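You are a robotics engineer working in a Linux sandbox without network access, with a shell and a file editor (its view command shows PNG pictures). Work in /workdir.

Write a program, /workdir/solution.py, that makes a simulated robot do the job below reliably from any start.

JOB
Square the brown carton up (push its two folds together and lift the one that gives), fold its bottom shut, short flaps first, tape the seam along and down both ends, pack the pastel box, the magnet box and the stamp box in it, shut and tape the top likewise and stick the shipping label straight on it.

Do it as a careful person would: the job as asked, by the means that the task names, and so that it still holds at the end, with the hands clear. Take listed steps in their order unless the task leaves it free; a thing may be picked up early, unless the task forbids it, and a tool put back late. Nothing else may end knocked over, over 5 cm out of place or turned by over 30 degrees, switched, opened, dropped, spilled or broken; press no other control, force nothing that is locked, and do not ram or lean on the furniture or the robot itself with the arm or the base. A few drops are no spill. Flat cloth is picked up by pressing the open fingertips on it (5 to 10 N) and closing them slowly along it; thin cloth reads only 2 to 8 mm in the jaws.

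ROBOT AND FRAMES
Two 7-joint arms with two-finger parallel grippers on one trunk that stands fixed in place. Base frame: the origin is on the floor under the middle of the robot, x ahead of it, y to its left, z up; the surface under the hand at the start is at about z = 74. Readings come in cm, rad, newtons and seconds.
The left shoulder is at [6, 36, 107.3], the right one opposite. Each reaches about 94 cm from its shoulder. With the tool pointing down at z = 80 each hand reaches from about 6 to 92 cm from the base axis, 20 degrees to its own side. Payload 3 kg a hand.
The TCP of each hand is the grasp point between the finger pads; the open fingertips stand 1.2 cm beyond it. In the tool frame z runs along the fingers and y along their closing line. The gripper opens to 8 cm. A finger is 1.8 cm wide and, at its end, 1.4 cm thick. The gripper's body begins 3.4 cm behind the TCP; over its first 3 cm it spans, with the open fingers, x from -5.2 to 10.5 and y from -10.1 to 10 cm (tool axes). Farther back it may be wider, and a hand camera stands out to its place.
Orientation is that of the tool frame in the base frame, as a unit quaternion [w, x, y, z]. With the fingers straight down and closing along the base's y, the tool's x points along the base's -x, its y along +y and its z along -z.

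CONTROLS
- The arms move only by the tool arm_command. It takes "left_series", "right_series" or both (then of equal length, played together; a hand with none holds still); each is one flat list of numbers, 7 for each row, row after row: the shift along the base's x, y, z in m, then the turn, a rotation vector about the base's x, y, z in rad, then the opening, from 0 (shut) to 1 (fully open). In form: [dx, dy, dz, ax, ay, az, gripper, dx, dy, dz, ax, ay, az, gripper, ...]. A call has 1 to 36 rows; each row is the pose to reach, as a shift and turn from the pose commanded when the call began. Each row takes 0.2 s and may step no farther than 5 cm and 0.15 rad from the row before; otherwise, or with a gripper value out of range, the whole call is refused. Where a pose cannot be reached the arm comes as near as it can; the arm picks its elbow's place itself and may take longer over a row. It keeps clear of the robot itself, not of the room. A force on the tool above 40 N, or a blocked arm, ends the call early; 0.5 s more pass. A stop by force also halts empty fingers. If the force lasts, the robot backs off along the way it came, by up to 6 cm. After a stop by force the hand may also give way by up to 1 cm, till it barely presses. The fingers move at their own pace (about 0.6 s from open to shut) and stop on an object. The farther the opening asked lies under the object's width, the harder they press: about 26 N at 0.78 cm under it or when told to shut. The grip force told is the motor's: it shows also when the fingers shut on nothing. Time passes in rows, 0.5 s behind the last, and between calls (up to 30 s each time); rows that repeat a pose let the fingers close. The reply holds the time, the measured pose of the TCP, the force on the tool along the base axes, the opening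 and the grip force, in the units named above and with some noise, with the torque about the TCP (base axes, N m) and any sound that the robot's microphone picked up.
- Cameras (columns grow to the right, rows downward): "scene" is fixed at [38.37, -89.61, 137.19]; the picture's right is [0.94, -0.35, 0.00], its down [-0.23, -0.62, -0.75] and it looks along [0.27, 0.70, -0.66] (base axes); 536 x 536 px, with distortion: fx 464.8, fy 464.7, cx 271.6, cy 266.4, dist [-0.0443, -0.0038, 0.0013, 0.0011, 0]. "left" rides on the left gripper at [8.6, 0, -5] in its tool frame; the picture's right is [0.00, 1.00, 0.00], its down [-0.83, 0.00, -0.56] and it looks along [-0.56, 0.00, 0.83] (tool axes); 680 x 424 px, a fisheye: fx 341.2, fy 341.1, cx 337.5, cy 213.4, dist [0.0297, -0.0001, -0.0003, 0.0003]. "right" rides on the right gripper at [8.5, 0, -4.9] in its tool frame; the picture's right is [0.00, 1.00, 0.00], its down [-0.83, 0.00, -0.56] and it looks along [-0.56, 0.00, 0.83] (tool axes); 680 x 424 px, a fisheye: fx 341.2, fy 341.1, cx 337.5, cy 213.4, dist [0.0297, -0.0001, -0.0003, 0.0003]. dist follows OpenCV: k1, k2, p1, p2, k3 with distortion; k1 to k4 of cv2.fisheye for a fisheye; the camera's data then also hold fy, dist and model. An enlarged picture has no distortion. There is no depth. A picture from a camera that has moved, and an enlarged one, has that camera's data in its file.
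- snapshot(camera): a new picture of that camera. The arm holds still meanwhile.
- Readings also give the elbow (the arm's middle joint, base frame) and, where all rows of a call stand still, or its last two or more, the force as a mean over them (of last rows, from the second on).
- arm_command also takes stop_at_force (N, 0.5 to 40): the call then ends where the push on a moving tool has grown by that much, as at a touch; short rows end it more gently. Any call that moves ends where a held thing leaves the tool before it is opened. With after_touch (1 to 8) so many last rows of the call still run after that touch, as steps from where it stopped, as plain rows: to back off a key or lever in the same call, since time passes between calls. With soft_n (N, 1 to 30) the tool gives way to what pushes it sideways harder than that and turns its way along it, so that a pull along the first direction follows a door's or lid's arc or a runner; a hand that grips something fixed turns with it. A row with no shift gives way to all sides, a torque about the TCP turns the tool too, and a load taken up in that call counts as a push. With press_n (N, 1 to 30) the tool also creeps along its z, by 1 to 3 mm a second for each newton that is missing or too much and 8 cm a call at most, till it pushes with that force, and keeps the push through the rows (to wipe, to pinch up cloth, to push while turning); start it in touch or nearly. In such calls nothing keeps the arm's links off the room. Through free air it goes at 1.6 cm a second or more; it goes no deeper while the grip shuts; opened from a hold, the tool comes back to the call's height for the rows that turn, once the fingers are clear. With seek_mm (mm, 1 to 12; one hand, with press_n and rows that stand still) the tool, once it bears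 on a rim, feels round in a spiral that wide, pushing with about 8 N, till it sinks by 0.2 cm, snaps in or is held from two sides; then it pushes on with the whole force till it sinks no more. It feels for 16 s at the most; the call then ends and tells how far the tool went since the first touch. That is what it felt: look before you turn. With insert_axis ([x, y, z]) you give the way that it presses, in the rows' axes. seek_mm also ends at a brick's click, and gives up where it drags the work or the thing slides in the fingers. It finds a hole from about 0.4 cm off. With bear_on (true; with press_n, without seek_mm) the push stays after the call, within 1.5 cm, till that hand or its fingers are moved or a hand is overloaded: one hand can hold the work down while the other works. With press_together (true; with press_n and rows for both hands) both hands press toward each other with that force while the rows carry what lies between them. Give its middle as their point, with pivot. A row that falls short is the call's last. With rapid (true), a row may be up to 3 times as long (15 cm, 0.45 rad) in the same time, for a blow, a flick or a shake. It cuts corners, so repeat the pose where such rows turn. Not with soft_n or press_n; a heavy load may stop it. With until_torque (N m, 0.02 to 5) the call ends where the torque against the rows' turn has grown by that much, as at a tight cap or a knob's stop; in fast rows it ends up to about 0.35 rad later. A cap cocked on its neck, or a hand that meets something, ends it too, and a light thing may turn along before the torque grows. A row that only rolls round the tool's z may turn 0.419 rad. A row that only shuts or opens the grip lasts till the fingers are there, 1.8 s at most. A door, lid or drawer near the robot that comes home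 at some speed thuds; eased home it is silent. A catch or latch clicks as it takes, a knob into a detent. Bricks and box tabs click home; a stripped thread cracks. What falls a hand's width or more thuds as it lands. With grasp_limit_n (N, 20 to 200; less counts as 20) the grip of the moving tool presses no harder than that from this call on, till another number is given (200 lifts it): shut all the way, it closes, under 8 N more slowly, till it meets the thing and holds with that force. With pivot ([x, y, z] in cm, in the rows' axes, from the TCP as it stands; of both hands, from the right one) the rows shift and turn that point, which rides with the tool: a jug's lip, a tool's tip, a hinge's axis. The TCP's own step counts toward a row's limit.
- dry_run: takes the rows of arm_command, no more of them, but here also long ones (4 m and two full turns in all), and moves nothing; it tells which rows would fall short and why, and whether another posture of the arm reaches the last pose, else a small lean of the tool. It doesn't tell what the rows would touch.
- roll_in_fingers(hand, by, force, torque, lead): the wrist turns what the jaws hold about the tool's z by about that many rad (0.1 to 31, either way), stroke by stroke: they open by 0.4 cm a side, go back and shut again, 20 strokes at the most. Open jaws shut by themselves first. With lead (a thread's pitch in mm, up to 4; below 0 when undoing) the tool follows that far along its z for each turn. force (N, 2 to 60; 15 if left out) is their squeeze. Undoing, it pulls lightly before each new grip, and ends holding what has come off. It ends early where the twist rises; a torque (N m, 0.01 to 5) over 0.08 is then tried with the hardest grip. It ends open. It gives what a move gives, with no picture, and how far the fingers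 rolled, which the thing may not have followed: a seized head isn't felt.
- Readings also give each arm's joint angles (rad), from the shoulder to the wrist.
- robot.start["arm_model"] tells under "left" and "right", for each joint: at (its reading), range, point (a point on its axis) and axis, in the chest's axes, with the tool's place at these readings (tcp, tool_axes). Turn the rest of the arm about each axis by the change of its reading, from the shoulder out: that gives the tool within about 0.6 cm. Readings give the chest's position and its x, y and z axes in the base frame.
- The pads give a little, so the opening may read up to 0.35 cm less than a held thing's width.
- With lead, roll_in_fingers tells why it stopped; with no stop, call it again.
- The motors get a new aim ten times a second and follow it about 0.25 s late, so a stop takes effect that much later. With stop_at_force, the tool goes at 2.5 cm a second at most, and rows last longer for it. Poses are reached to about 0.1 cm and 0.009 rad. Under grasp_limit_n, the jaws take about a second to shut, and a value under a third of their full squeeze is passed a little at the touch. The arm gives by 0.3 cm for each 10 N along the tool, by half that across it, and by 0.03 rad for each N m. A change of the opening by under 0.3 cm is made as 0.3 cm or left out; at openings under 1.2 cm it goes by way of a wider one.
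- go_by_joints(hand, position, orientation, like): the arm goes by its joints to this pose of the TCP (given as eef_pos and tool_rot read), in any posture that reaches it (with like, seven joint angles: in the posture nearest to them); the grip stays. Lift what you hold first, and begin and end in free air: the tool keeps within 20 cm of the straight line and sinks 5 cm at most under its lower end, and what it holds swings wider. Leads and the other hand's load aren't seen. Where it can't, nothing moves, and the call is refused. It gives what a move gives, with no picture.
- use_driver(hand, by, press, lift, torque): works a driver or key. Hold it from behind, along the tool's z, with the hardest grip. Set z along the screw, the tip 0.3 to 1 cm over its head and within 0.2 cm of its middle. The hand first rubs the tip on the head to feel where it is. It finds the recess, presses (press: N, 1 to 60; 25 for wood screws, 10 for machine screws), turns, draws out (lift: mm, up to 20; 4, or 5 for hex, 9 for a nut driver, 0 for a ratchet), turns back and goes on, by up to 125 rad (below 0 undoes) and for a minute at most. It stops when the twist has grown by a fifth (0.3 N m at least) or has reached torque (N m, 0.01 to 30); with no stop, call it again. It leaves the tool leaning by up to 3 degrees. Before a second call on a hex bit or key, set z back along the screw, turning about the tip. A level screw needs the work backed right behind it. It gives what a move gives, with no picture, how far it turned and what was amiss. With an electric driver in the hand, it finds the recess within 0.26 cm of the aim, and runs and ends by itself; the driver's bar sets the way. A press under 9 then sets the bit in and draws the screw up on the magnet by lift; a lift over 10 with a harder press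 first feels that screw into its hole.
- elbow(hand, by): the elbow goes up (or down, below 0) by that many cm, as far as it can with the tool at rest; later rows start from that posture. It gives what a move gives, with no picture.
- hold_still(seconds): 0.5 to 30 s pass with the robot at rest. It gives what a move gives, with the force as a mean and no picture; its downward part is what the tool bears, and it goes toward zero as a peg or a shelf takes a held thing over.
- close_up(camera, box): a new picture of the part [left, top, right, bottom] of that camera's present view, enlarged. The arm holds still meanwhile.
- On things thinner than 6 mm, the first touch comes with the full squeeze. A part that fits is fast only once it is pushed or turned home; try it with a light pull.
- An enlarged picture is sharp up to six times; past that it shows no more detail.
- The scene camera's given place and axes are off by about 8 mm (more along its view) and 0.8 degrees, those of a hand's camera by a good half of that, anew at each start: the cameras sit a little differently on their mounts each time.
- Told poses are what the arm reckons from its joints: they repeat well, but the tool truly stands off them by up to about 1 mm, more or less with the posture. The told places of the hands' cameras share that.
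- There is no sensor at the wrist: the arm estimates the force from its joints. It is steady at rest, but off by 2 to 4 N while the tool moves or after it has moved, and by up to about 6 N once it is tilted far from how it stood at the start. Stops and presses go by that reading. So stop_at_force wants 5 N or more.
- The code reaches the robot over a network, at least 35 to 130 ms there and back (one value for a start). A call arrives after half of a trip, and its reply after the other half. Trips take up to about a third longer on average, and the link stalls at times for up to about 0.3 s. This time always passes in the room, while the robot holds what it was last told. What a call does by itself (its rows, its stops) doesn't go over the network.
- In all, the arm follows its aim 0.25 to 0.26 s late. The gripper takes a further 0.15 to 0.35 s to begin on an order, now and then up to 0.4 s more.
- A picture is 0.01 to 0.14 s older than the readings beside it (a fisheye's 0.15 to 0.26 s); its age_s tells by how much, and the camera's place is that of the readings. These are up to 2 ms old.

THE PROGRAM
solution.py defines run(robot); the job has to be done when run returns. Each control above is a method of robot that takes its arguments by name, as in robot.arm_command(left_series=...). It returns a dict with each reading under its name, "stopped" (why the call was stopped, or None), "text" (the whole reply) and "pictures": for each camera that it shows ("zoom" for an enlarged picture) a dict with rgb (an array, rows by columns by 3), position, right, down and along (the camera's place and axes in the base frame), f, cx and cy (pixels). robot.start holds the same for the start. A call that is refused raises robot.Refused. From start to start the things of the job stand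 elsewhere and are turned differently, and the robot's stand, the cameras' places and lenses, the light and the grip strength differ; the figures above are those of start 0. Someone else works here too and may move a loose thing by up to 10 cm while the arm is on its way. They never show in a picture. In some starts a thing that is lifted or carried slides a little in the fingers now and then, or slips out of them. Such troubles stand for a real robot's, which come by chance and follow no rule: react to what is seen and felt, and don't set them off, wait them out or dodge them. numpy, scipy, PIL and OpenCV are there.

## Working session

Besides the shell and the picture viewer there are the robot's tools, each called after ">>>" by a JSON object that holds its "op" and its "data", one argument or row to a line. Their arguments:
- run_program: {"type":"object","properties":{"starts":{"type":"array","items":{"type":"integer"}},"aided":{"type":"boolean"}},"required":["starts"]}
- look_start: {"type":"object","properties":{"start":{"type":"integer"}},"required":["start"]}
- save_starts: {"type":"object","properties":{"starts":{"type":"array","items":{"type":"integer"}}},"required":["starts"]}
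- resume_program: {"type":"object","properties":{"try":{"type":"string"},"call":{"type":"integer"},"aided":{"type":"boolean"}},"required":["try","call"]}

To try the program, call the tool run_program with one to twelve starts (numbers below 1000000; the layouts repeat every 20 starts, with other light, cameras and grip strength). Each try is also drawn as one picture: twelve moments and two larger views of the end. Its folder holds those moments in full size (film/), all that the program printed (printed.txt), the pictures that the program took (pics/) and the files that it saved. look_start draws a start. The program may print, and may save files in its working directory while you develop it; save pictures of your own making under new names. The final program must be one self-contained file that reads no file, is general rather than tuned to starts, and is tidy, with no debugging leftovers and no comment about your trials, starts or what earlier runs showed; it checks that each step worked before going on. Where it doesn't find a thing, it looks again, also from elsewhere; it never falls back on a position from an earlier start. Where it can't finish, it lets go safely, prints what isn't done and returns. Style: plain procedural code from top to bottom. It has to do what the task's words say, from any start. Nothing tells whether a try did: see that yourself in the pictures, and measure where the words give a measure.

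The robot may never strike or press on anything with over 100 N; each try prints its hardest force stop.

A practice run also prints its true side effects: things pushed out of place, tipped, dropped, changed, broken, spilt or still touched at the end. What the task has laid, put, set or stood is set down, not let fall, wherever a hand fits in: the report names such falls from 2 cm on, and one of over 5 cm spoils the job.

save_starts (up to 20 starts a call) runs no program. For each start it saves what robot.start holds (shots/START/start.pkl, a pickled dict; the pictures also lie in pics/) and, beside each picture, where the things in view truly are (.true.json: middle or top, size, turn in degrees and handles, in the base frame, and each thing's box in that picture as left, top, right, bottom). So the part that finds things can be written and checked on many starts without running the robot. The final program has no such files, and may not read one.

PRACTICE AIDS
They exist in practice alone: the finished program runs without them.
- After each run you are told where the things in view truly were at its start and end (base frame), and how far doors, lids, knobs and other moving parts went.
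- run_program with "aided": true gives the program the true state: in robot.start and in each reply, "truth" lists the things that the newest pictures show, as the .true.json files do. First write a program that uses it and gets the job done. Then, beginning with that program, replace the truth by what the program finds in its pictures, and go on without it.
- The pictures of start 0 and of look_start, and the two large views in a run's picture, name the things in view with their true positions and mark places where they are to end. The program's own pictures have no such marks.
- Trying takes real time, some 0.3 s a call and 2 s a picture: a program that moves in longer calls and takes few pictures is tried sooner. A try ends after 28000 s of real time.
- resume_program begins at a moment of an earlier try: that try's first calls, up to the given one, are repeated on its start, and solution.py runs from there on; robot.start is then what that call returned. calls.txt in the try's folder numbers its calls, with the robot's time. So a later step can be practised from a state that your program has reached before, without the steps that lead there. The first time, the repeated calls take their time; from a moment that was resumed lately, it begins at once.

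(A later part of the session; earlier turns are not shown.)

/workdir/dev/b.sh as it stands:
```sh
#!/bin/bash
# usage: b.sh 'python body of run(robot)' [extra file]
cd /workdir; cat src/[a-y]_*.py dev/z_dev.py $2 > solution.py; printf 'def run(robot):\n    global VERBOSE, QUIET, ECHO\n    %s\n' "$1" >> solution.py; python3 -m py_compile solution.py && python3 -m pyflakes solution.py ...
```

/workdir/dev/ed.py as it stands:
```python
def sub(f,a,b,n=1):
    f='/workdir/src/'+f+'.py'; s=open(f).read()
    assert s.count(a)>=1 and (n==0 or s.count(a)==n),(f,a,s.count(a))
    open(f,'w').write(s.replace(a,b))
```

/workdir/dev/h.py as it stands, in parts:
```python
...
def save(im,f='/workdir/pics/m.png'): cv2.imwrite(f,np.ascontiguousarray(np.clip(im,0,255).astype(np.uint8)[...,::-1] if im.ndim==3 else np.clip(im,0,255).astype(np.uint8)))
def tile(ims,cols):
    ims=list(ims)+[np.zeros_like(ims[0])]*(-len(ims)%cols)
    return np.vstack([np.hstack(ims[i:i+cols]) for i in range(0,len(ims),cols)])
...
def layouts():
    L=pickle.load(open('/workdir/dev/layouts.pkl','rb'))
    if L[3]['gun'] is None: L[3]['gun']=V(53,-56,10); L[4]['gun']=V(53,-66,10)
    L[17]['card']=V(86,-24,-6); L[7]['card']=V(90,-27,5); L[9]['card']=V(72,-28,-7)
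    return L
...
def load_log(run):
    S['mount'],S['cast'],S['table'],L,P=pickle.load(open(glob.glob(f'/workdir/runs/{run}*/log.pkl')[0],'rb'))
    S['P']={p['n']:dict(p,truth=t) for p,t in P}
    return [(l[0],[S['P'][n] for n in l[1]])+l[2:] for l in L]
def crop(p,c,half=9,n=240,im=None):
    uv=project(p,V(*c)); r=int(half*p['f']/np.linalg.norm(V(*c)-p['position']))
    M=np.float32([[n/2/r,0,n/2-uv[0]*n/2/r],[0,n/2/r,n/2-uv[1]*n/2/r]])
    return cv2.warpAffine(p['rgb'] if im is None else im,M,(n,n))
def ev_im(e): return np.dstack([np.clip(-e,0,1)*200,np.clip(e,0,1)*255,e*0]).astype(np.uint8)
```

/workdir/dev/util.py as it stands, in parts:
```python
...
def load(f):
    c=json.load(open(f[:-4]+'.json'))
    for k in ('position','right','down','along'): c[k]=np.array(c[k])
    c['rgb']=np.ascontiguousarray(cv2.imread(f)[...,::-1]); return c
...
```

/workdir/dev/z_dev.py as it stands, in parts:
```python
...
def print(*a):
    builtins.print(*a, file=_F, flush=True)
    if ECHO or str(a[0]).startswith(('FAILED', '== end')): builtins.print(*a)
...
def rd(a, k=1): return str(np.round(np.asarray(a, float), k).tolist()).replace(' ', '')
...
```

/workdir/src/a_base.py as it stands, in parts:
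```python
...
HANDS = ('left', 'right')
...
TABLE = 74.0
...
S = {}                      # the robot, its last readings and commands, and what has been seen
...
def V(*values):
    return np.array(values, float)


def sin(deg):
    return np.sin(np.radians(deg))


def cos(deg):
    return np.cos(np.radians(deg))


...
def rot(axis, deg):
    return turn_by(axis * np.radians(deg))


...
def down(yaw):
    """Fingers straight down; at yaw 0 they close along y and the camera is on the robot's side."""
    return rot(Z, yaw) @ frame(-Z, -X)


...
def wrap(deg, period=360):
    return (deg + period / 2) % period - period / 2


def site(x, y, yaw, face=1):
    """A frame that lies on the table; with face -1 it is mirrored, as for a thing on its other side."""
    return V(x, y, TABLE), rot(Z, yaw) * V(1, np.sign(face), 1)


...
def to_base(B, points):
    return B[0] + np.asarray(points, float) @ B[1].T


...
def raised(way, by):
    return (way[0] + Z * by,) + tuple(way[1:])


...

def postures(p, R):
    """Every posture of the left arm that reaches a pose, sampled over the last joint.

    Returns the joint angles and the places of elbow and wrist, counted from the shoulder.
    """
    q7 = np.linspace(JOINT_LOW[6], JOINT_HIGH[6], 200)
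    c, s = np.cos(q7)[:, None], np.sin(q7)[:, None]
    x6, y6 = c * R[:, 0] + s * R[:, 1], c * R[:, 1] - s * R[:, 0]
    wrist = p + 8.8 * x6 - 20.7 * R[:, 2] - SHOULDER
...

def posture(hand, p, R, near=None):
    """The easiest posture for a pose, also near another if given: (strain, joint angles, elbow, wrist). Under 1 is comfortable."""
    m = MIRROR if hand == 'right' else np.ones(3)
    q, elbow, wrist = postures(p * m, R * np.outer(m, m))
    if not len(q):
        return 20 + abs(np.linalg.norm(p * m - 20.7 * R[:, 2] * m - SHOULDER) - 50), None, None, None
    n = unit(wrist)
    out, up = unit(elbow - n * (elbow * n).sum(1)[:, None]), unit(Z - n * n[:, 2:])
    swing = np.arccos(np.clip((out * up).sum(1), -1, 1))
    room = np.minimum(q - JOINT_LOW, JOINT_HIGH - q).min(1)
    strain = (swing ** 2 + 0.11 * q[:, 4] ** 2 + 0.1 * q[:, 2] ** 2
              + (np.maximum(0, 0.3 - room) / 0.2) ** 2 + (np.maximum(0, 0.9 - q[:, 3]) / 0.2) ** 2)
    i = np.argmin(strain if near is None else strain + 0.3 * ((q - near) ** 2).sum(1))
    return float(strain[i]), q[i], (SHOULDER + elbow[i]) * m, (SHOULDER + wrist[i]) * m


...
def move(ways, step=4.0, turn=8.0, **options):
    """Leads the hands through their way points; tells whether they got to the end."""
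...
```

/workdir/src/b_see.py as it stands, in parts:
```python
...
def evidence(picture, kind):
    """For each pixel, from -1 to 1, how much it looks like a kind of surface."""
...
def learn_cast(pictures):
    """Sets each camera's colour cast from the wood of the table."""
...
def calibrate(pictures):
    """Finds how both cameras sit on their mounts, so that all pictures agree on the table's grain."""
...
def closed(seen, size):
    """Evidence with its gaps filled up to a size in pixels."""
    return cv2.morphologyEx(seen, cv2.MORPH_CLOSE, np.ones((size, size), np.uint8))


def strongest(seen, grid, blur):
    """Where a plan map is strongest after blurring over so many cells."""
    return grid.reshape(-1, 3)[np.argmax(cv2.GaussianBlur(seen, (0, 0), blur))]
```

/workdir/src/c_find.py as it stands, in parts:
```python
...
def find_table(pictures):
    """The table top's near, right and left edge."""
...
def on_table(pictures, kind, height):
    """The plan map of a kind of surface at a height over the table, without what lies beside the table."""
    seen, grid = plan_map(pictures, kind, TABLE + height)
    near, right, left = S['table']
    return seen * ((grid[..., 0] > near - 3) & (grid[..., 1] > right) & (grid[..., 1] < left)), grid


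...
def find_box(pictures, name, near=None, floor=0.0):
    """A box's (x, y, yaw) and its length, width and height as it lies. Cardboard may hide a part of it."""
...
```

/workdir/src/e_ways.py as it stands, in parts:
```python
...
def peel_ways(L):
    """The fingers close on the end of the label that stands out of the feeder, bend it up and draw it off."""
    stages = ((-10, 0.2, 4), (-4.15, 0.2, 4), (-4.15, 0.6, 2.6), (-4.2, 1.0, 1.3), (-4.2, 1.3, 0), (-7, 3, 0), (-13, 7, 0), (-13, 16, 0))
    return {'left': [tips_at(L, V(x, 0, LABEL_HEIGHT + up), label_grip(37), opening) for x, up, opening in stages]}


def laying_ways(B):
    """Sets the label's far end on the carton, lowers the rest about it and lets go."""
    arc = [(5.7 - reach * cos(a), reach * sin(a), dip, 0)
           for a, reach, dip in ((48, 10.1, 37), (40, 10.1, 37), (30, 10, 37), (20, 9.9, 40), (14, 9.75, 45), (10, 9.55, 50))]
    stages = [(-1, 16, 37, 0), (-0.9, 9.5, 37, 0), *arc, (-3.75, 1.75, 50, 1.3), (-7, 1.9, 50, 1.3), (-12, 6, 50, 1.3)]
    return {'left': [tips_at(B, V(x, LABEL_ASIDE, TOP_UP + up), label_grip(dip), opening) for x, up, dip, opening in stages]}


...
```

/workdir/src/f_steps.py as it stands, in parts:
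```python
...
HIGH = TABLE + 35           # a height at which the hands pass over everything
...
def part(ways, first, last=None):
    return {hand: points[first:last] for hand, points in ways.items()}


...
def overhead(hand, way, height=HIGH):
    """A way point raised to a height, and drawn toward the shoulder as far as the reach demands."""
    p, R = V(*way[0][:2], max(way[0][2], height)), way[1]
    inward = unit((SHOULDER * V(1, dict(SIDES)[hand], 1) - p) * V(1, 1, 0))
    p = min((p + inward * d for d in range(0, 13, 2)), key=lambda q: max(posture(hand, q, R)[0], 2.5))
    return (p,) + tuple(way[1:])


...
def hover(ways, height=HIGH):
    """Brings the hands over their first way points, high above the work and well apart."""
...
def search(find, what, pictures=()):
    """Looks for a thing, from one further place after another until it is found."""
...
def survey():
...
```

View /workdir/runs/093_start207/film.png

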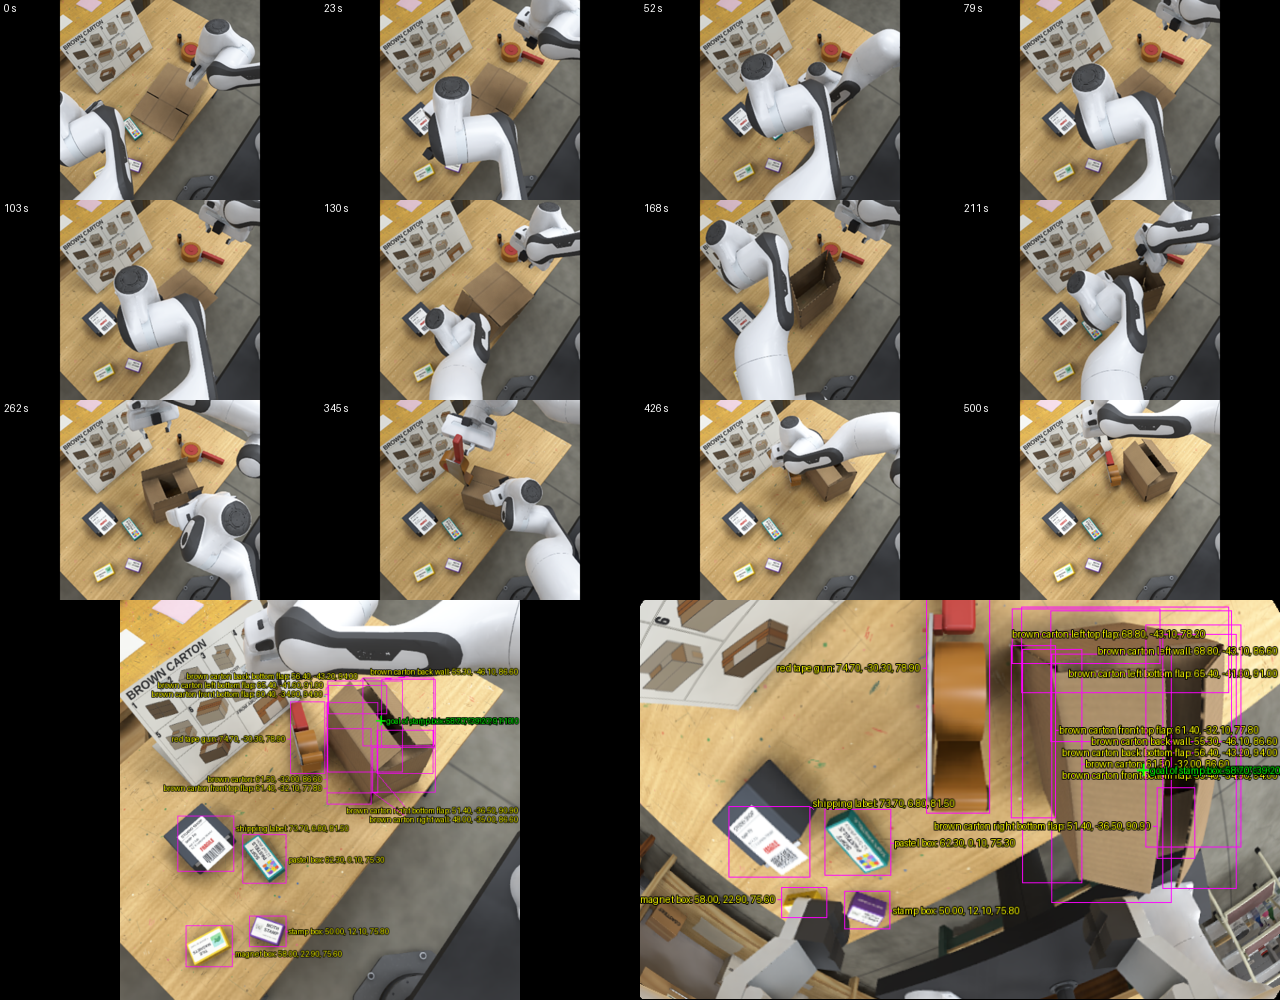

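```bash
cd /workdir; cat >> dev/h.py <<'E'
def load_plain(run, survey=True):
    """pictures of an unaided run, by number"""
    from PIL import Image
    P={}
    for f in sorted(glob.glob(f'/workdir/runs/{run}/pics/*.png')):
        n,hand=f.split('/')[-1][:-4].split('_')[:2]
        if hand not in HANDS: continue
        p=json.load(open(f[:-4]+'.json')); p={k:(np.array(v) if isinstance(v,list) else v) for k,v in p.items()}
        A=np.column_stack([p['right'],p['down'],p['along']]); a=np.radians(34)
        M=np.column_stack([(0,1,0),(-np.cos(a),0,-np.sin(a)),(-np.sin(a),0,np.cos(a))])
        R=A@M.T
        p.update(rgb=np.array(Image.open(f).convert('RGB')),hand=hand,tool=R,tcp=p['position']-R@V(8.55,0,-4.95),opening=8,n=int(n))
        if int(n): P[int(n)]=p
    S['mount']={h:np.zeros(6) for h in HANDS}; S['cast']={h:np.zeros(2) for h in HANDS}
    first=list(P.values())[:6]
    if survey: learn_cast(first); calibrate(first); S['table']=find_table(first)
    return P
E
cd dev; cat > f1.py <<'E'
from h import *
P=load_plain('093_start210'); ks=list(P)[-8:]
print(ks,S['cast'],S['table'])
ims=[]
for k in ks:
    p=P[k]; ims+= [crop(p,(69.8,-8,76),12,200)]
for k in ks:
    p=P[k]; ims+= [crop(p,(69.8,-8,76),12,200,ev_im(evidence(p,'yellow')))]
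for k in ks:
    p=P[k]; ims+= [crop(p,(69.8,-8,76),12,200,ev_im(evidence(p,'thing')))]
save(tile(ims,8))
for i in (0,2,4,6):
    pics=[P[k] for k in ks[max(0,i-2):i+2]]
    print(strongest(*on_table(pics,'yellow',2.5),5), find_box(pics,'magnet box'), find_box(pics,'magnet box',V(69.8,-8)))
first=list(P.values())[:6]; print(find_box(first,'magnet box'))
P=load_plain('093_start205',False); ks=list(P)[-4:]
save(tile([P[k]['rgb'] for k in ks],2),'/workdir/pics/m2.png')
E
python3 f1.py
```

```text
[352, 354, 358, 360, 366, 368, 372, 374] {'left': array([0.04345793, 0.01117319]), 'right': array([-0.00310799, -0.03640521])} (np.float64(37.5), np.float64(-90.0), np.float64(25.5))
[67.  -6.  76.5] None None
[67.5 -6.  76.5] None (array([ 69.55,  -8.  , 152.  ]), array([8.2, 5. , 3.2]))
[67.5 -6.5 76.5] None (array([ 69.58125,  -8.     , 152.25   ]), array([8.2, 5. , 3.2]))
[67.  -6.5 76.5] None (array([ 69.76875,  -8.125  , 152.75   ]), array([8.2, 5. , 3.2]))
(array([ 69.75,  -8.  , 151.5 ]), array([8.2, 5. , 3.2]))
```

View /workdir/pics/m.png

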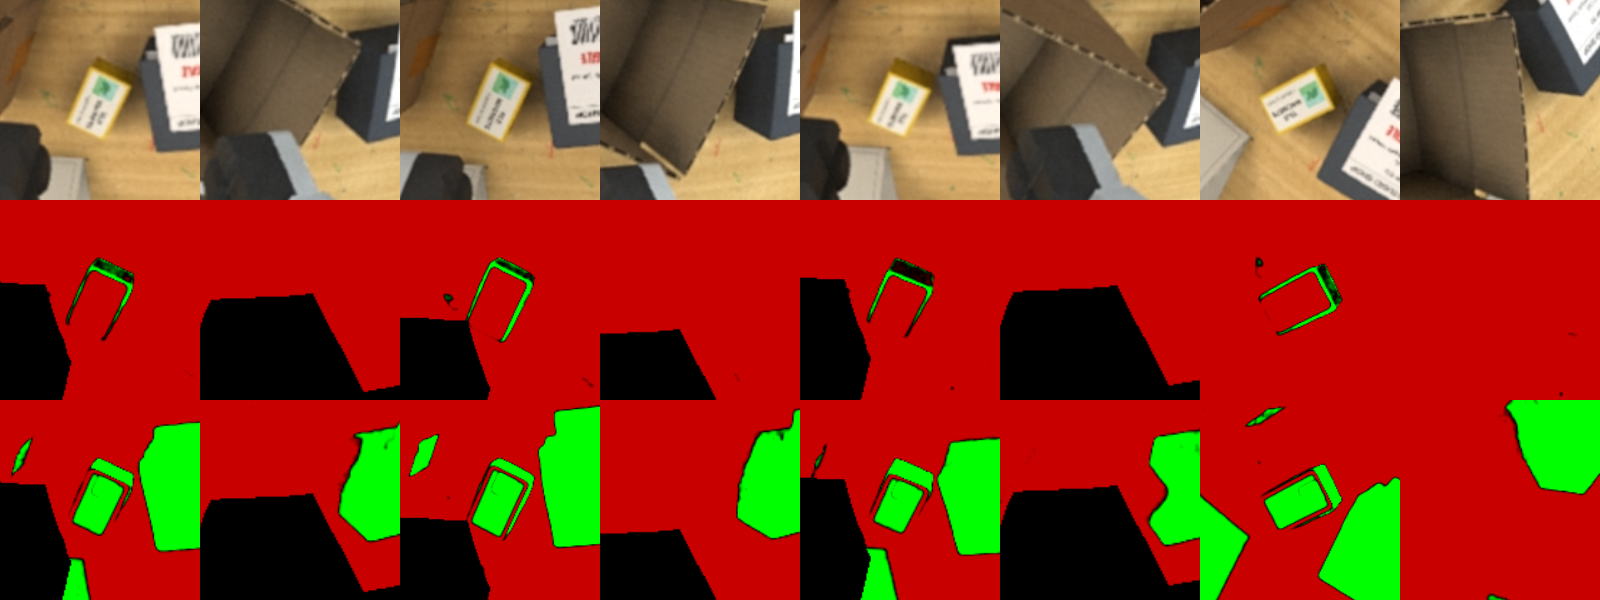

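View /workdir/pics/m2.png

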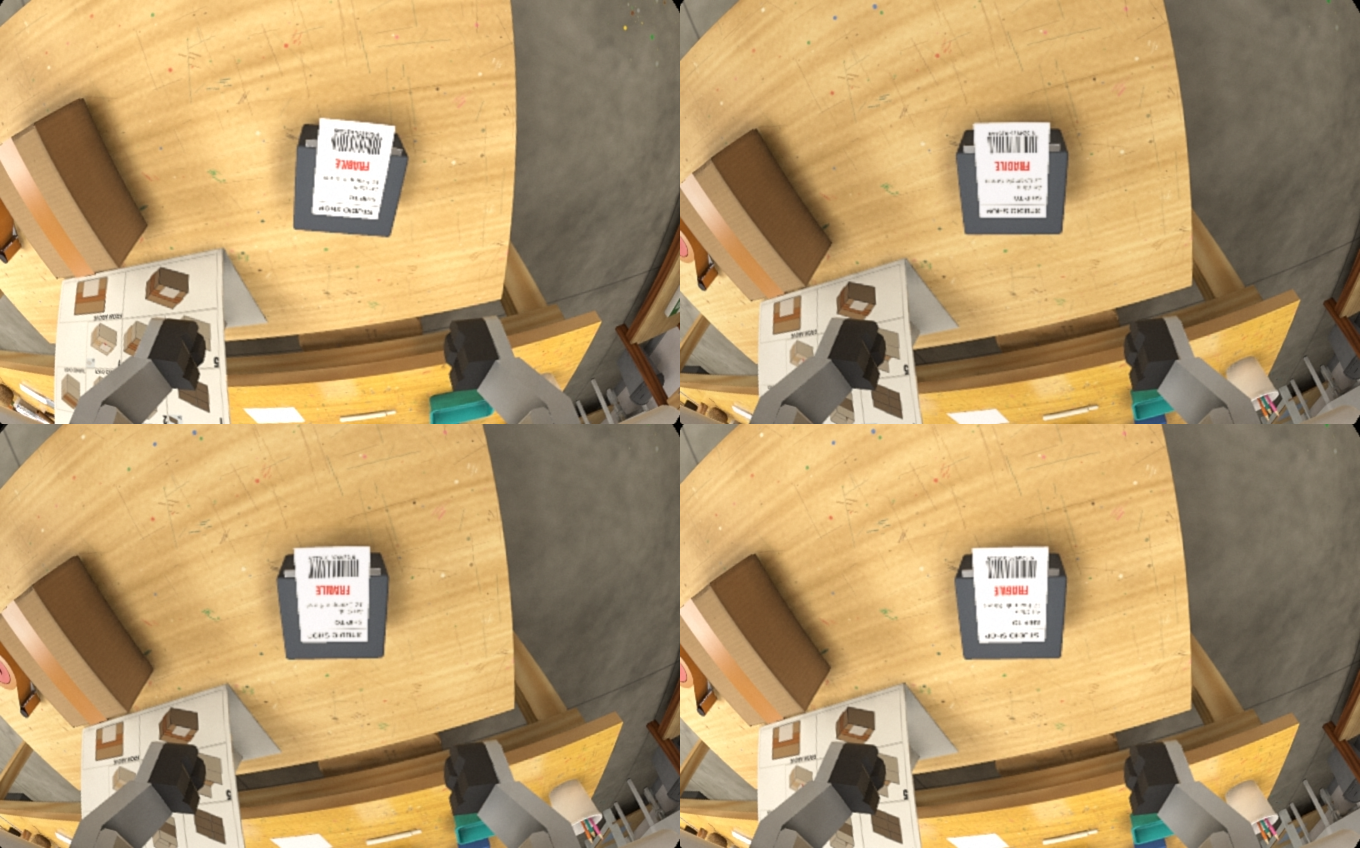

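```bash
cd /workdir/dev; cat > f2.py <<'E'
from h import *
np.set_printoptions(precision=2,suppress=True,linewidth=150)
for L in ((60.9,18.4,-19),(60.6,16.5,-12)):
    ways=peel_ways(site(*L))['left']
    print(L)
    o=overhead('left',ways[0]); near=posture('left',*ways[0][:2])[1]
    print('over',o[0],posture('left',*o[:2],near)[:2])
    for w in [raised(ways[0],12),raised(ways[0],4)]+ways: 
        s,q,e,wr=posture('left',*w[:2]); print(w[0],round(s,2),q,e,wr)
E
python3 f2.py; cat > /workdir/dev/x.py <<'E'
def x1():
    global VERBOSE
    VERBOSE = True
    S['label'] = V(60.9, 18.4, -19)
    L = site(*S['label'])
    hover({'left': [(to_base(L, X * -8), L[1] @ down(0), 8)], 'right': [(V(35, -58, HIGH), down(40), 8)]})
    ways = peel_ways(L)
    hover(ways); print(rd(S['read']['left_joint angles'], 2))
    move({h: [overhead(h, points[0]), raised(points[0], 4)] for h, points in ways.items()}); print(rd(S['read']['left_joint angles'], 2))
    print(move(part(ways, 0, 1), stop_at_force=12)); print(rd(S['read']['left_joint angles'], 2))
    print(S['read']['text'])
def x0():
    survey()
E
cd /workdir; dev/b.sh 'dev_run(robot,[x0,x1])' dev/x.py
```

```text
(60.9, 18.4, -19)
over [ 50.54  21.97 109.  ] (0.17730589677402236, array([-0.11, -0.39,  0.15,  2.79, -1.02, -0.33, -0.71]))
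[50.54 21.97 94.42] 1.44 [ 1.61 -0.64 -1.51  2.65 -2.6   0.44  0.44] [ 14.93  54.16 132.93] [ 39.63  34.15 109.87]
[50.54 21.97 86.42] 2.84 [ 1.91  0.88 -1.31  2.66  2.77  0.71 -3.53] [  4.87   9.09 125.77] [ 34.18  19.   101.57]
[50.54 21.97 82.42] 37.37 None None None
[56.07 20.06 82.42] 3.35 [ 1.66  0.95 -1.12  2.44  2.81  0.71 -3.56] [ 11.04   7.62 122.66] [39.88 17.15 97.76]
[56.07 20.06 82.82] 3.21 [ 1.68  0.97 -1.14  2.45  2.8   0.71 -3.53] [ 10.51   7.38 122.37] [39.71 17.1  97.97]
[56.02 20.08 83.22] 3.09 [ 1.68  0.96 -1.15  2.46  2.79  0.7  -3.53] [ 10.37   7.54 122.72] [39.66 17.12 98.37]
[56.02 20.08 83.52] 3.0 [ 1.69  0.95 -1.16  2.46  2.78  0.7  -3.53] [ 10.29   7.67 122.98] [39.66 17.12 98.67]
[53.38 20.99 85.22] 2.84 [ 1.8   0.91 -1.23  2.56  2.77  0.7  -3.53] [  7.65   8.34 124.59] [ 37.02  18.03 100.37]
[47.7  22.94 89.22] 2.3 [ 2.1   0.87 -1.46  2.77  2.71  0.69 -3.48] [  0.58  10.49 126.96] [ 31.02  19.9  103.99]
[47.7  22.94 98.22] 1.1 [ 1.23 -0.52 -1.13  2.7  -2.58  0.29  0.55] [  8.84  50.41 136.47] [ 37.14  34.5  114.38]
(60.6, 16.5, -12)
over [ 49.88  18.78 109.  ] (0.6131637763866985, array([-0.16, -0.38,  0.37,  2.48, -2.29, -0.13,  0.81]))
[49.88 18.78 94.42] 0.93 [ 1.51 -0.23 -1.21  2.62 -2.57  0.4   0.93] [ 13.44  40.76 138.74] [ 38.95  26.49 112.51]
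[49.88 18.78 86.42] 1.62 [-1.02  0.51  1.27  2.64 -2.69  0.7   0.81] [ 21.97  46.93 133.61] [ 38.73  27.33 103.98]
[49.88 18.78 82.42] 2.4 [-0.77  0.53  1.02  2.61 -2.78  0.76  0.93] [ 25.    44.64 132.42] [ 38.95  26.49 100.51]
[55.6  17.56 82.42] 2.03 [-0.7   0.64  0.95  2.43 -2.74  0.7   0.81] [ 27.7   45.37 129.84] [44.45 26.12 99.98]
[55.6  17.56 82.82] 1.95 [-0.73  0.65  0.98  2.43 -2.73  0.7   0.78] [ 27.52  46.05 129.71] [ 44.39  26.31 100.24]
[55.55 17.57 83.22] 1.88 [-0.74  0.64  0.99  2.44 -2.73  0.7   0.78] [ 27.23  45.99 130.02] [ 44.34  26.33 100.64]
[55.55 17.57 83.52] 1.83 [-0.74  0.63  1.    2.44 -2.72  0.69  0.78] [ 27.02  45.91 130.25] [ 44.34  26.33 100.94]
[52.82 18.15 85.22] 1.69 [-0.88  0.57  1.13  2.54 -2.7   0.7   0.78] [ 24.55  46.77 131.93] [ 41.6   26.91 102.64]
[46.95 19.4  89.22] 1.35 [-1.31  0.45  1.57  2.74 -2.64  0.65  0.81] [ 17.5   47.13 135.77] [ 35.8   27.96 106.78]
[46.95 19.4  98.22] 0.72 [ 0.73 -0.28 -0.43  2.69 -2.51  0.27  0.93] [  7.08  39.6  139.74] [ 36.02  27.12 116.31]
```

>>> {"op": "run_program", "data": {
  "starts": [205],
  "aided": true
}}

```text
start 205: the program ran to its end; ended at 46 s after 30 calls; force stops 0; side effects: none; picture: runs/094_start205/film.png
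truly, at the start (base frame, cm): brown carton middle [44.4, -17.1, 74.2], turned -86.0 degrees; pastel box middle [47.3, 29.1, 75.3], turned -138.0 degrees; brown carton inside top [39.9, -17.4, 81.8], turned -86.0 degrees; magnet box middle [33.0, 13.7, 75.6], turned 149.0 degrees; stamp box middle [47.8, 6.9, 75.8], turned 152.0 degrees; shipping label middle [60.6, 16.5, 81.5], turned -102.0 degrees; carton leaflet middle [83.0, -24.9, 87.3], turned -88.0 degrees; brown carton back top flap middle [54.3, -31.5, 75.1], turned to 0.0 degrees (shut 90.0, open 0.0); brown carton front top flap middle [53.3, -16.5, 74.2], turned to 0.0 degrees (shut 90.0, open 0.0); label feeder middle [63.1, 15.9, 77.7], turned -102.0 degrees; brown carton left top flap middle [52.6, -13.0, 74.8], turned to 0.0 degrees (shut 90.0, open 0.0); brown carton back wall middle [45.4, -32.1, 75.1], turned to 178.0 degrees (shut 90.0, open 0.0); brown carton right wall middle [45.7, -35.6, 74.4], turned to 2.0 degrees (shut 90.0, open 0.0); brown carton left wall middle [44.1, -13.6, 74.8], turned to 2.0 degrees (shut 90.0, open 0.0); red tape gun middle [47.9, -50.6, 76.9], turned 10.0 degrees; brown carton back bottom flap middle [36.6, -32.7, 75.1], turned to 0.0 degrees (shut 90.0, open 0.0)
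truly, at the end (base frame, cm): brown carton middle [44.4, -17.1, 74.2], turned -86.0 degrees; pastel box middle [47.3, 29.1, 75.3], turned -138.0 degrees; brown carton inside top [39.9, -17.4, 81.8], turned -86.0 degrees; magnet box middle [33.0, 13.7, 75.6], turned 149.0 degrees; stamp box middle [47.8, 6.9, 75.8], turned 152.0 degrees; shipping label middle [60.6, 16.5, 81.5], turned -102.0 degrees; label feeder middle [63.1, 15.9, 77.7], turned -102.0 degrees; red tape gun middle [47.9, -50.6, 76.9], turned 10.0 degrees; brown carton right bottom flap middle [37.2, -36.2, 74.4], turned to -0.0 degrees (shut 90.0, open 0.0); brown carton back bottom flap middle [36.6, -32.7, 75.1], turned to 0.0 degrees (shut 90.0, open 0.0); brown carton left top flap middle [52.6, -13.0, 74.8], turned to 0.0 degrees (shut 90.0, open 0.0); brown carton back wall middle [45.4, -32.1, 75.1], turned to 178.0 degrees (shut 90.0, open 0.0); brown carton left wall middle [44.1, -13.6, 74.8], turned to 2.0 degrees (shut 90.0, open 0.0)
truly, parts that move: brown carton back top flap turns from 90 (shut) to 0 (open) degrees: 0 at the start, 0 to 0 on the way, 0 at the end; brown carton front top flap turns from 90 (shut) to 0 (open) degrees: 0 at the start, 0 to 0 on the way, 0 at the end; brown carton left top flap turns from 90 (shut) to 0 (open) degrees: 0 at the start, 0 to 0 on the way, 0 at the end; brown carton back wall turns from 90 (shut) to 0 (open) degrees: 178 at the start, 178 to 178 on the way, 178 at the end; brown carton right wall turns from 90 (shut) to 0 (open) degrees: 2 at the start, 2 to 2 on the way, 2 at the end; brown carton left wall turns from 90 (shut) to 0 (open) degrees: 2 at the start, 2 to 2 on the way, 2 at the end; brown carton back bottom flap turns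 from 90 (shut) to 0 (open) degrees: 0 at the start, 0 to 0 on the way, 0 at the end; brown carton left bottom flap turns from 90 (shut) to 0 (open) degrees: 0 at the start, 0 to 0 on the way, 0 at the end
== 0 x0 at call 0 t=0
  #23 find_gun: red ta [47.8,-50.5,10.0,1.0] err [-0.1,0.1,0.0] z76.9 tilt0
  #23 find_label: shippi [60.7,16.3,-12.0] err [0.1,-0.2,0.0] z81.5 tilt0
  #23 find_box: pastel [47.3,29.1,42.2] err [0.0,0.0,0.2] z75.3 tilt0
  #23 find_box: magnet [32.9,13.7,149.0] err [-0.1,-0.0,0.0] z75.6 tilt0
  #23 find_box: stamp  [47.8,6.9,153.0] err [-0.0,-0.0,1.0] z75.8 tilt0
== 1 x1 at call 23 t=25
   #24 arm_co R[34.9,-58.0,109.0]F[4,0,-2]w8.0 
   #26 arm_co L[53.3,21.0,109.0]F[-2,-1,0]w8.0 
   #28 arm_co L[50.5,22.0,109.0]F[0,-2,2]w4.0 
[-0.08,-0.39,0.12,2.79,-1.02,-0.32,-0.73]
   #29 arm_co L[50.6,22.0,101.2]F[0,-1,0]w4.0 left hand OOR: row 4 (row 4: joint 6 at its end (1 is at the shoulder); short by 3.5 cm and 0.0 rad)
[-0.09,-0.15,0.32,2.92,-0.2,-0.57,-1.42]
   #30 arm_co L[50.6,21.9,101.0]F[-2,0,1]w4.0 left hand OOR: row 1 (row 1: joint 6 at its end (1 is at the shoulder); short by 3.5 cm and 0.0 rad)
False
[0.11,-0.13,0.14,2.92,-0.14,-0.57,-1.49]
clock: 46.1
left_eef_pos: [50.55, 21.93, 101.0]
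left_tool_rot: [0.363, 0.729, 0.519, 0.258]
left_contact_force: [-1.5, -0.2, 1.1]
left_wrist_torque: [0.07, 0.03, 0.11]
left_gripper_width: 4.0
left_grasp_force: 0.0
left_joint angles: [0.11, -0.134, 0.145, 2.922, -0.136, -0.574, -1.489]
left_elbow: [9.72, 34.4, 139.71]
left hand out of reach, approached as far as the arm can: row 1 (row 1: joint 6 at its end (1 is at the shoulder); short by 3.5 cm and 0.0 rad)
right_eef_pos: [35.0, -57.96, 108.98]
right_tool_rot: [0.0, -0.341, 0.94, 0.0]
right_contact_force: [2.4, -0.9, -0.5]
right_wrist_torque: [0.21, 0.03, 0.0]
right_gripper_width: 8.0
right_grasp_force: 0.0
right_joint angles: [-0.379, -0.611, -0.241, 2.588, -0.15, 1.152, -1.213]
right_elbow: [-5.5, -33.59, 137.82]
left joints allow a turn about the tool's z of: [2.269, -4.014]
chest position: [-0.01, -0.01, 107.31]
chest axes: [[1.0, 0.0, 0.0], [0.0, 1.0, 0.0], [0.0, 0.0, 1.0]]
== end at call 30 t=46
```

```bash
cd /workdir/dev; cat > f3.py <<'E'
from h import *
import inspect
np.set_printoptions(precision=2,suppress=True,linewidth=150)
src=open('/workdir/src/a_base.py').read()
i=src.index('def postures'); j=src.index('def posture(')
for n in (200,600,2000,20000):
    exec(src[i:j].replace(', 200)',f', {n})'))
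    ways=peel_ways(site(60.9,18.4,-19))['left']
    t=time.process_time()
    r=[posture('left',*w[:2]) for w in [raised(ways[0],12),raised(ways[0],4)]+ways]
    print(n,[round(a[0],2) for a in r],(time.process_time()-t)/len(r)*1000,'ms'); print('   ',r[2][1],r[3][1])
q,e,w=postures(*ways[0][:2]); 
for k in range(0,len(q),max(1,len(q)//25)): print(q[k],e[k])
E
python3 f3.py
```

```text
200 [1.44, 2.84, np.float64(37.37), 3.35, 3.21, 3.09, 3.0, 2.84, 2.3, 1.1] 0.7611672999999985 ms
    None [ 1.66  0.95 -1.12  2.44  2.81  0.71 -3.56]
600 [1.44, 2.84, np.float64(37.37), 3.35, 3.21, 3.09, 3.0, 2.84, 2.3, 1.1] 0.689772200000005 ms
    None [ 1.66  0.95 -1.12  2.44  2.81  0.71 -3.56]
2000 [1.44, 2.84, np.float64(37.37), 3.35, 3.21, 3.09, 3.0, 2.84, 2.3, 1.1] 0.7878452000000036 ms
    None [ 1.66  0.95 -1.12  2.44  2.81  0.71 -3.56]
20000 [1.44, 2.84, np.float64(37.37), 3.35, 3.21, 3.09, 3.0, 2.84, 2.3, 1.1] 0.6747241000000015 ms
    None [ 1.66  0.95 -1.12  2.44  2.81  0.71 -3.56]
```

```bash
cd /workdir/dev; sed -i "s/exec(src\[i:j\].replace(', 200)',f', {n})'))/exec(src[i:j].replace(', 200)',f', {n})'),h.__dict__)/; s/^import inspect/import h/; s/^q,e,w=postures/q,e,w=h.postures/" f3.py; python3 f3.py
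```

```text
200 [1.44, 2.84, np.float64(37.37), 3.35, 3.21, 3.09, 3.0, 2.84, 2.3, 1.1] 0.7446588000000087 ms
    None [ 1.66  0.95 -1.12  2.44  2.81  0.71 -3.56]
600 [1.44, 2.84, np.float64(37.37), 3.35, 3.21, 3.09, 3.0, 2.84, 2.3, 1.1] 1.275723299999998 ms
    None [ 1.66  0.96 -1.13  2.45  2.81  0.71 -3.55]
2000 [1.44, 2.84, np.float64(37.37), 3.35, 3.21, 3.09, 3.0, 2.84, 2.3, 1.1] 3.3264764 ms
    None [ 1.66  0.96 -1.13  2.45  2.81  0.71 -3.55]
20000 [1.44, 2.84, np.float64(37.37), 3.35, 3.21, 3.09, 3.0, 2.84, 2.3, 1.1] 36.6542439 ms
    None [ 1.66  0.96 -1.13  2.45  2.81  0.71 -3.55]
```

```bash
cd /workdir/dev; cat > f4.py <<'E'
from h import *
np.set_printoptions(precision=1,suppress=True,linewidth=170)
Ls=layouts()
def worst(L,flip):
    ways=peel_ways(site(*L))['left']
    F=rot(Z,180*flip)
    return max(posture('left',w[0],w[1]@F)[0] for w in ways[:7])
for n,l in Ls.items() if isinstance(Ls,dict) else enumerate(Ls):
    L=l['label']
    print(n,L,np.array([worst(L+V(0,0,d),0) for d in range(-20,21,5)]),np.array([worst(L+V(0,0,d),1) for d in range(-20,21,5)]))
for B in ((55,-23,0),(49,-25,0),(61,-21,0)):
    ways=laying_ways(site(*B))['left']
    print([np.array([posture('left',w[0],w[1]@rot(Z,180*f))[0] for w in ways]) for f in (0,1)])
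E
python3 f4.py
```

```text
0 [72.   2.5  0. ] [1.2 0.8 0.6 0.6 0.5 0.4 0.3 0.4 0.3] [1.2 0.8 0.6 0.6 0.5 0.4 0.4 0.4 0.3]
1 [71.9 20.2 31. ] [0.6 0.5 0.4 0.4 0.3 0.3 0.2 0.2 0.2] [0.6 0.5 0.4 0.4 0.4 0.3 0.2 0.2 0.2]
2 [ 78.7  15.3 -16. ] [0.8 0.8 1.1 1.8 1.9 1.3 0.8 0.7 0.6] [0.6 0.7 0.8 1.3 1.9 1.3 0.8 0.7 0.6]
3 [69.  11.2 -3. ] [2.7 2.3 1.4 0.8 0.7 0.6 0.5 0.4 0.4] [2.7 2.3 1.4 0.8 0.7 0.6 0.5 0.4 0.4]
4 [66.7  3.5  5. ] [0.8 0.7 0.6 0.5 0.4 0.4 0.4 0.3 0.2] [0.8 0.7 0.6 0.5 0.4 0.4 0.3 0.3 0.2]
5 [ 60.6  16.4 -12. ] [1.3 2.7 4.1 3.9 2.4 1.1 0.7 0.6 0.6] [1.2 2.5 4.1 3.9 2.4 1.1 0.7 0.6 0.6]
6 [59.5 16.7  1. ] [38.1  3.1  1.6  0.8  0.7  0.6  0.5  0.5  0.4] [38.1  3.1  1.6  0.8  0.7  0.6  0.5  0.5  0.4]
7 [73.7  6.7 -5. ] [2.  1.7 1.  0.7 0.6 0.5 0.5 0.4 0.4] [1.9 1.7 1.  0.7 0.6 0.5 0.5 0.4 0.3]
8 [ 68.6  13.4 -10. ] [1.4 2.5 3.  2.2 1.3 0.7 0.6 0.6 0.5] [1.2 2.1 3.  2.2 1.3 0.7 0.6 0.6 0.5]
9 [63.8 10.7 -7. ] [3.  3.3 2.2 1.1 0.7 0.6 0.6 0.5 0.4] [3.  3.3 2.2 1.1 0.7 0.6 0.6 0.5 0.4]
10 [64.3  4.   6. ] [0.7 0.6 0.6 0.5 0.4 0.4 0.4 0.3 0.3] [0.7 0.6 0.6 0.5 0.4 0.4 0.4 0.3 0.2]
11 [54.9 23.4 20. ] [1.3 1.1 0.9 0.7 0.5 0.5 0.5 0.4 0.4] [1.3 1.1 0.9 0.7 0.5 0.5 0.5 0.4 0.4]
12 [51.2 12.8  0. ] [3.3 1.6 1.1 1.  0.7 0.5 0.5 0.6 0.4] [3.3 1.6 1.1 1.  0.7 0.5 0.5 0.6 0.4]
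13 [80.3 14.7 29. ] [0.5 0.4 0.3 0.3 0.3 0.2 0.2 0.2 0.1] [0.5 0.4 0.3 0.3 0.3 0.2 0.2 0.2 0.1]
14 [ 78.3   1.8 -31. ] [0.6 0.8 0.8 0.9 1.6 1.5 1.1 0.7 0.6] [0.4 0.5 0.6 0.7 1.  1.4 1.1 0.7 0.6]
15 [66.5 16.9 15. ] [1.  0.7 0.6 0.5 0.5 0.4 0.4 0.4 0.3] [1.  0.7 0.6 0.5 0.5 0.4 0.4 0.4 0.3]
16 [60.1 10.9 -6. ] [4.  3.3 1.9 0.9 0.7 0.6 0.5 0.5 0.4] [4.  3.3 1.9 0.9 0.7 0.6 0.5 0.5 0.4]
17 [69.3 10.1 11. ] [0.8 0.7 0.6 0.5 0.4 0.4 0.3 0.3 0.2] [0.8 0.7 0.6 0.5 0.4 0.4 0.4 0.3 0.2]
18 [72.7 21.8 35. ] [0.5 0.4 0.4 0.4 0.4 0.3 0.2 0.2 0.2] [0.5 0.4 0.4 0.4 0.4 0.3 0.2 0.2 0.2]
19 [77.4  8.9 -7. ] [1.8 1.8 1.4 0.9 0.7 0.6 0.5 0.4 0.4] [1.1 1.7 1.4 0.9 0.7 0.6 0.5 0.4 0.4]
[array([0.2, 0.2, 0.2, 0.2, 0.2, 0.2, 0.2, 0.1, 0.1, 0.1, 0.1]), array([0.2, 0.2, 0.2, 0.2, 0.2, 0.2, 0.2, 0.1, 0.1, 0.1, 0.1])]
[array([0.2, 0.2, 0.2, 0.2, 0.2, 0.2, 0.2, 0.1, 0.1, 0.1, 0.1]), array([0.2, 0.2, 0.2, 0.2, 0.2, 0.2, 0.2, 0.1, 0.1, 0.1, 0.1])]
[array([0.2, 0.2, 0.2, 0.2, 0.2, 0.2, 0.2, 0.1, 0.1, 0.1, 0.1]), array([0.2, 0.2, 0.2, 0.2, 0.2, 0.2, 0.2, 0.1, 0.1, 0.1, 0.1])]
```

```bash
cd /workdir/dev; cat > f5.py <<'E'
from h import *
import h
np.set_printoptions(precision=2,suppress=True,linewidth=170)
fs=h.fit_shape
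def spy(*a,**k):
    r=fs(*a,**k); print('   fit',r); return r
h.fit_shape=spy
P=load_plain('093_start210'); ks=list(P)[-8:]
for i in (0,2,4,6):
    pics=[P[k] for k in ks[max(0,i-2):i+2]]
    t=time.process_time(); print(find_box(pics,'magnet box'),time.process_time()-t); print(find_box(pics,'magnet box',V(69.8,-8)))
E
python3 f5.py; ls -d /workdir/runs/*/log.pkl | wc -l; du -sh /workdir/runs; nproc
```

```text
   fit (array([ 64.75,   3.75, 104.  ]), 0.9992643541694363)
None 0.2835412850000001
   fit (array([ 64.74,   3.69, 104.  ]), 0.9992648690037294)
None
   fit (array([64.88,  3.75, 98.  ]), 0.999988733824132)
None 0.5494744309999993
   fit (array([ 69.55,  -8.  , 152.  ]), 0.7088720520130295)
(array([ 69.55,  -8.  , 152.  ]), array([8.2, 5. , 3.2]))
   fit (array([65.12,  3.88, 98.25]), 0.9999888913706977)
None 0.5346058989999998
   fit (array([ 69.58,  -8.  , 152.25]), 0.7187744967232327)
(array([ 69.58,  -8.  , 152.25]), array([8.2, 5. , 3.2]))
   fit (array([65.  ,  4.28, 95.75]), 1.0000000001741063)
None 0.5121140090000003
   fit (array([ 69.77,  -8.12, 152.75]), 0.7294691605436056)
(array([ 69.77,  -8.12, 152.75]), array([8.2, 5. , 3.2]))
98
5.6G	/workdir/runs
2
```

```bash
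cd /workdir/dev; python3 - <<'E'
from ed import sub
sub('c_find', '''        seen = np.maximum(evidence(p, 'thing') - np.maximum(others, 0), coloured)
        views.append((p, seen * ((seen > 0) | (evidence(p, 'cardboard') < 0))))
''', '''        seen = closed(np.maximum(evidence(p, 'thing') - np.maximum(others, 0), coloured), 3)
        reach = 0.8 * size[1] * p['f'] / np.linalg.norm(p['position'] - V(x, y, TABLE))
        by_colour = cv2.distanceTransform((coloured <= 0.2).astype(np.uint8), cv2.DIST_L2, 3) < reach
        views.append((p, seen * np.where(seen > 0, by_colour, evidence(p, 'cardboard') < 0)))
''')
E
python3 f5.py; cat > f6.py <<'E'
from h import *
import h
np.set_printoptions(precision=1,suppress=True,linewidth=170)
fs=h.fit_shape; last=[0]
def spy(*a,**k):
    r=fs(*a,**k); last[0]=r[1]; return r
h.fit_shape=spy
E=[]
for run in sorted(glob.glob('/workdir/runs/091*')):
    run=run.split('/')[-1]
    try: L=load_log(run)
    except Exception as e: print(run,e); continue
    for name,pics,a,k,r,T in L:
        if name!='find_box': continue
        t=T.get(a[0]) or next((p['truth'][a[0]] for p in pics[::-1] if a[0] in p['truth']),None)
        n=find_box(pics,*a,**k)
        if t is None: print(run,a[0],'no truth',r,n); continue
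        f=lambda r:None if r is None else V(*(r[0][:2]-t['centre'][:2]),wrap(r[0][2]-t['yaw'],180))
        eo,en=f(r),f(n)
        if eo is None or en is None or np.abs(en/(0.4,0.4,3)).max()>1: print(run,pics[-1]['n'],len(pics),a[0],eo,en,round(last[0],2))
        else: E.append((*eo,*en,last[0]))
E=np.array(E); print(len(E),np.sqrt((E**2).mean(0)).round(2).tolist(),E[:,-1].min())
E
python3 f6.py
```

```text
   fit (array([ 69.62,  -7.97, 154.25]), 0.8668506770258864)
(array([ 69.62,  -7.97, 154.25]), array([8.2, 5. , 3.2])) 0.44914244500000056
   fit (array([ 69.86,  -8.03, 153.25]), 0.875519675845)
(array([ 69.86,  -8.03, 153.25]), array([8.2, 5. , 3.2]))
   fit (array([ 69.81,  -8.09, 153.  ]), 0.8979177857300051)
(array([ 69.81,  -8.09, 153.  ]), array([8.2, 5. , 3.2])) 0.8562183709999998
   fit (array([ 69.55,  -8.  , 152.  ]), 0.877412705499236)
(array([ 69.55,  -8.  , 152.  ]), array([8.2, 5. , 3.2]))
   fit (array([ 69.81,  -8.09, 153.5 ]), 0.8998015763355997)
(array([ 69.81,  -8.09, 153.5 ]), array([8.2, 5. , 3.2])) 0.8461388500000009
   fit (array([ 69.58,  -8.  , 152.25]), 0.879243284576818)
(array([ 69.58,  -8.  , 152.25]), array([8.2, 5. , 3.2]))
   fit (array([ 69.75,  -8.12, 151.75]), 0.8822014934179376)
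(array([ 69.75,  -8.12, 151.75]), array([8.2, 5. , 3.2])) 0.8177915819999999
   fit (array([ 69.77,  -8.12, 152.75]), 0.8873787226379424)
(array([ 69.77,  -8.12, 152.75]), array([8.2, 5. , 3.2]))
91 [0.09, 0.07, 0.85, 0.09, 0.07, 0.79, 0.97] 0.8262245852569722
```

```bash
cd /workdir/runs; python3 - <<'E'
import re,glob,numpy as np
for f in sorted(glob.glob('0[6-9]*/log.txt')):
    step=''
    for l in open(f):
        if l.startswith('== '): step=l.split()[2] if len(l.split())>2 else ''
        m=re.search(r'#(\d+) MOVED (.{10}) \[(.*?)\]>\[(.*?)\] (.*)',l)
        if m:
            a,b=[np.array(eval('['+m[k]+']')) for k in (3,4)]
            d=np.linalg.norm((a-b)[:2])
            box='box' in m[2]
            if d>1.4 and ((box and step not in('pack','fold_top','tape_top','stick_label','open_top')) or m[2].startswith(('label f','carton l')) or (m[2].startswith('red') and not step.startswith('tape'))): print(f.split('/')[0],step,m[1],m[2],a,b,round(d,1),m[5])
E
```

```text
063_start3 x1 285 pastel box [57.1 16.8 75.3] [57.1 20.5 75.3] 3.7 yaw 81>81 tilt 0
065_start16 open_carton 38 carton lea [ 77.9 -30.8  87.3] [ 79.3 -31.2  87.3] 1.5 yaw -95>-92 tilt 0
072_start7 x1 207 red tape g [ 53.3 -42.9  76.7] [ 60.4 -52.2  76.9] 11.7 yaw -12>-15 tilt 178
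072_start7 x1 294 red tape g [ 50.7 -20.3 106. ] [ 58.9 -24.2 106.1] 9.1 yaw -170>-177 tilt 100
072_start7 x1 298 red tape g [ 58.9 -24.2 106.1] [ 66.9 -28.1 106. ] 8.9 yaw -177>176 tilt 100
072_start7 x1 312 red tape g [ 72.  -30.5 117.2] [ 63.2 -55.2  79.9] 26.2 yaw -180>8 tilt 165
072_start7 x1 366 pastel box [62.5  0.6 75.3] [63.1  2.6 75.3] 2.1 yaw -11>-2 tilt 0
073_start7 x1 207 red tape g [ 53.3 -42.9  76.7] [ 60.2 -52.2  76.9] 11.6 yaw -12>-15 tilt 179
074_start7 x1 236 red tape g [ 44.2  -4.4 117.8] [ 46.2  -7.2 118. ] 3.4 yaw 44>-136 tilt 85
087_start111 x1 37 red tape g [ 46.4 -44.5  82.7] [ 45.8 -50.3  82.8] 5.8 yaw 12>14 tilt 91
087_start111 x1 38 red tape g [ 45.8 -50.3  82.8] [ 48.5 -49.4  89.3] 2.8 yaw 14>17 tilt 90
087_start111 x1 39 red tape g [ 48.5 -49.4  89.3] [ 50.2 -50.5  89.3] 2.0 yaw 17>8 tilt 96
087_start111 x1 43 red tape g [ 50.2 -50.4 101.6] [ 40.  -28.   77.9] 24.6 yaw 8>-109 tilt 176
087_start117 x1 37 red tape g [ 64.3 -59.8  80.9] [ 61.4 -56.4  80.3] 4.5 yaw 8>-12 tilt 90
087_start118 x1 37 red tape g [ 56.5 -39.6  82.7] [ 56.  -45.3  82.9] 5.7 yaw 12>15 tilt 92
087_start118 x1 38 red tape g [ 56.  -45.3  82.9] [ 58.3 -46.2  89.3] 2.5 yaw 15>11 tilt 99
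087_start118 x1 43 red tape g [ 59.1 -46.3 102.3] [ 37.  -19.   77.9] 35.1 yaw 9>-36 tilt 177
088_start103 tape_bottom 417 carton lea [ 84.3 -32.1  87.3] [ 86.4 -32.4  87.3] 2.1 yaw -94>-99 tilt 0
088_start106 tape_bottom 252 carton lea [ 79.7 -33.1  87.3] [ 81.1 -33.2  87.3] 1.4 yaw -96>-99 tilt 0
088_start106 tape_bottom 378 carton lea [ 81.1 -33.2  87.3] [ 83.1 -33.4  87.3] 2.0 yaw -99>-103 tilt 0
088_start111 tape_bottom 345 carton lea [ 76.4 -29.4  87.3] [ 79.9 -29.   87.3] 3.5 yaw -87>-92 tilt 0
088_start111 tape_bottom 427 carton lea [ 79.9 -29.   87.3] [ 82.4 -29.1  87.3] 2.5 yaw -92>-97 tilt 0
089_start109 x1 28 red tape g [ 47.9 -55.6  76.9] [ 46.2 -57.5  76.9] 2.5 yaw 10>9 tilt 0
090_start109 x1 69 red tape g [ 48.1 -59.5 106.1] [ 54.7 -68.8  77.1] 11.4 yaw 17>47 tilt 3
090_start109 x1 83 red tape g [ 47.8 -55.4 108.9] [ 45.  -56.9  76.9] 3.2 yaw 11>1 tilt 0
091_start116 first 73 label feed [62.7 10.7 77.7] [63.1 12.7 77.7] 2.0 yaw -96>-104 tilt 0
```

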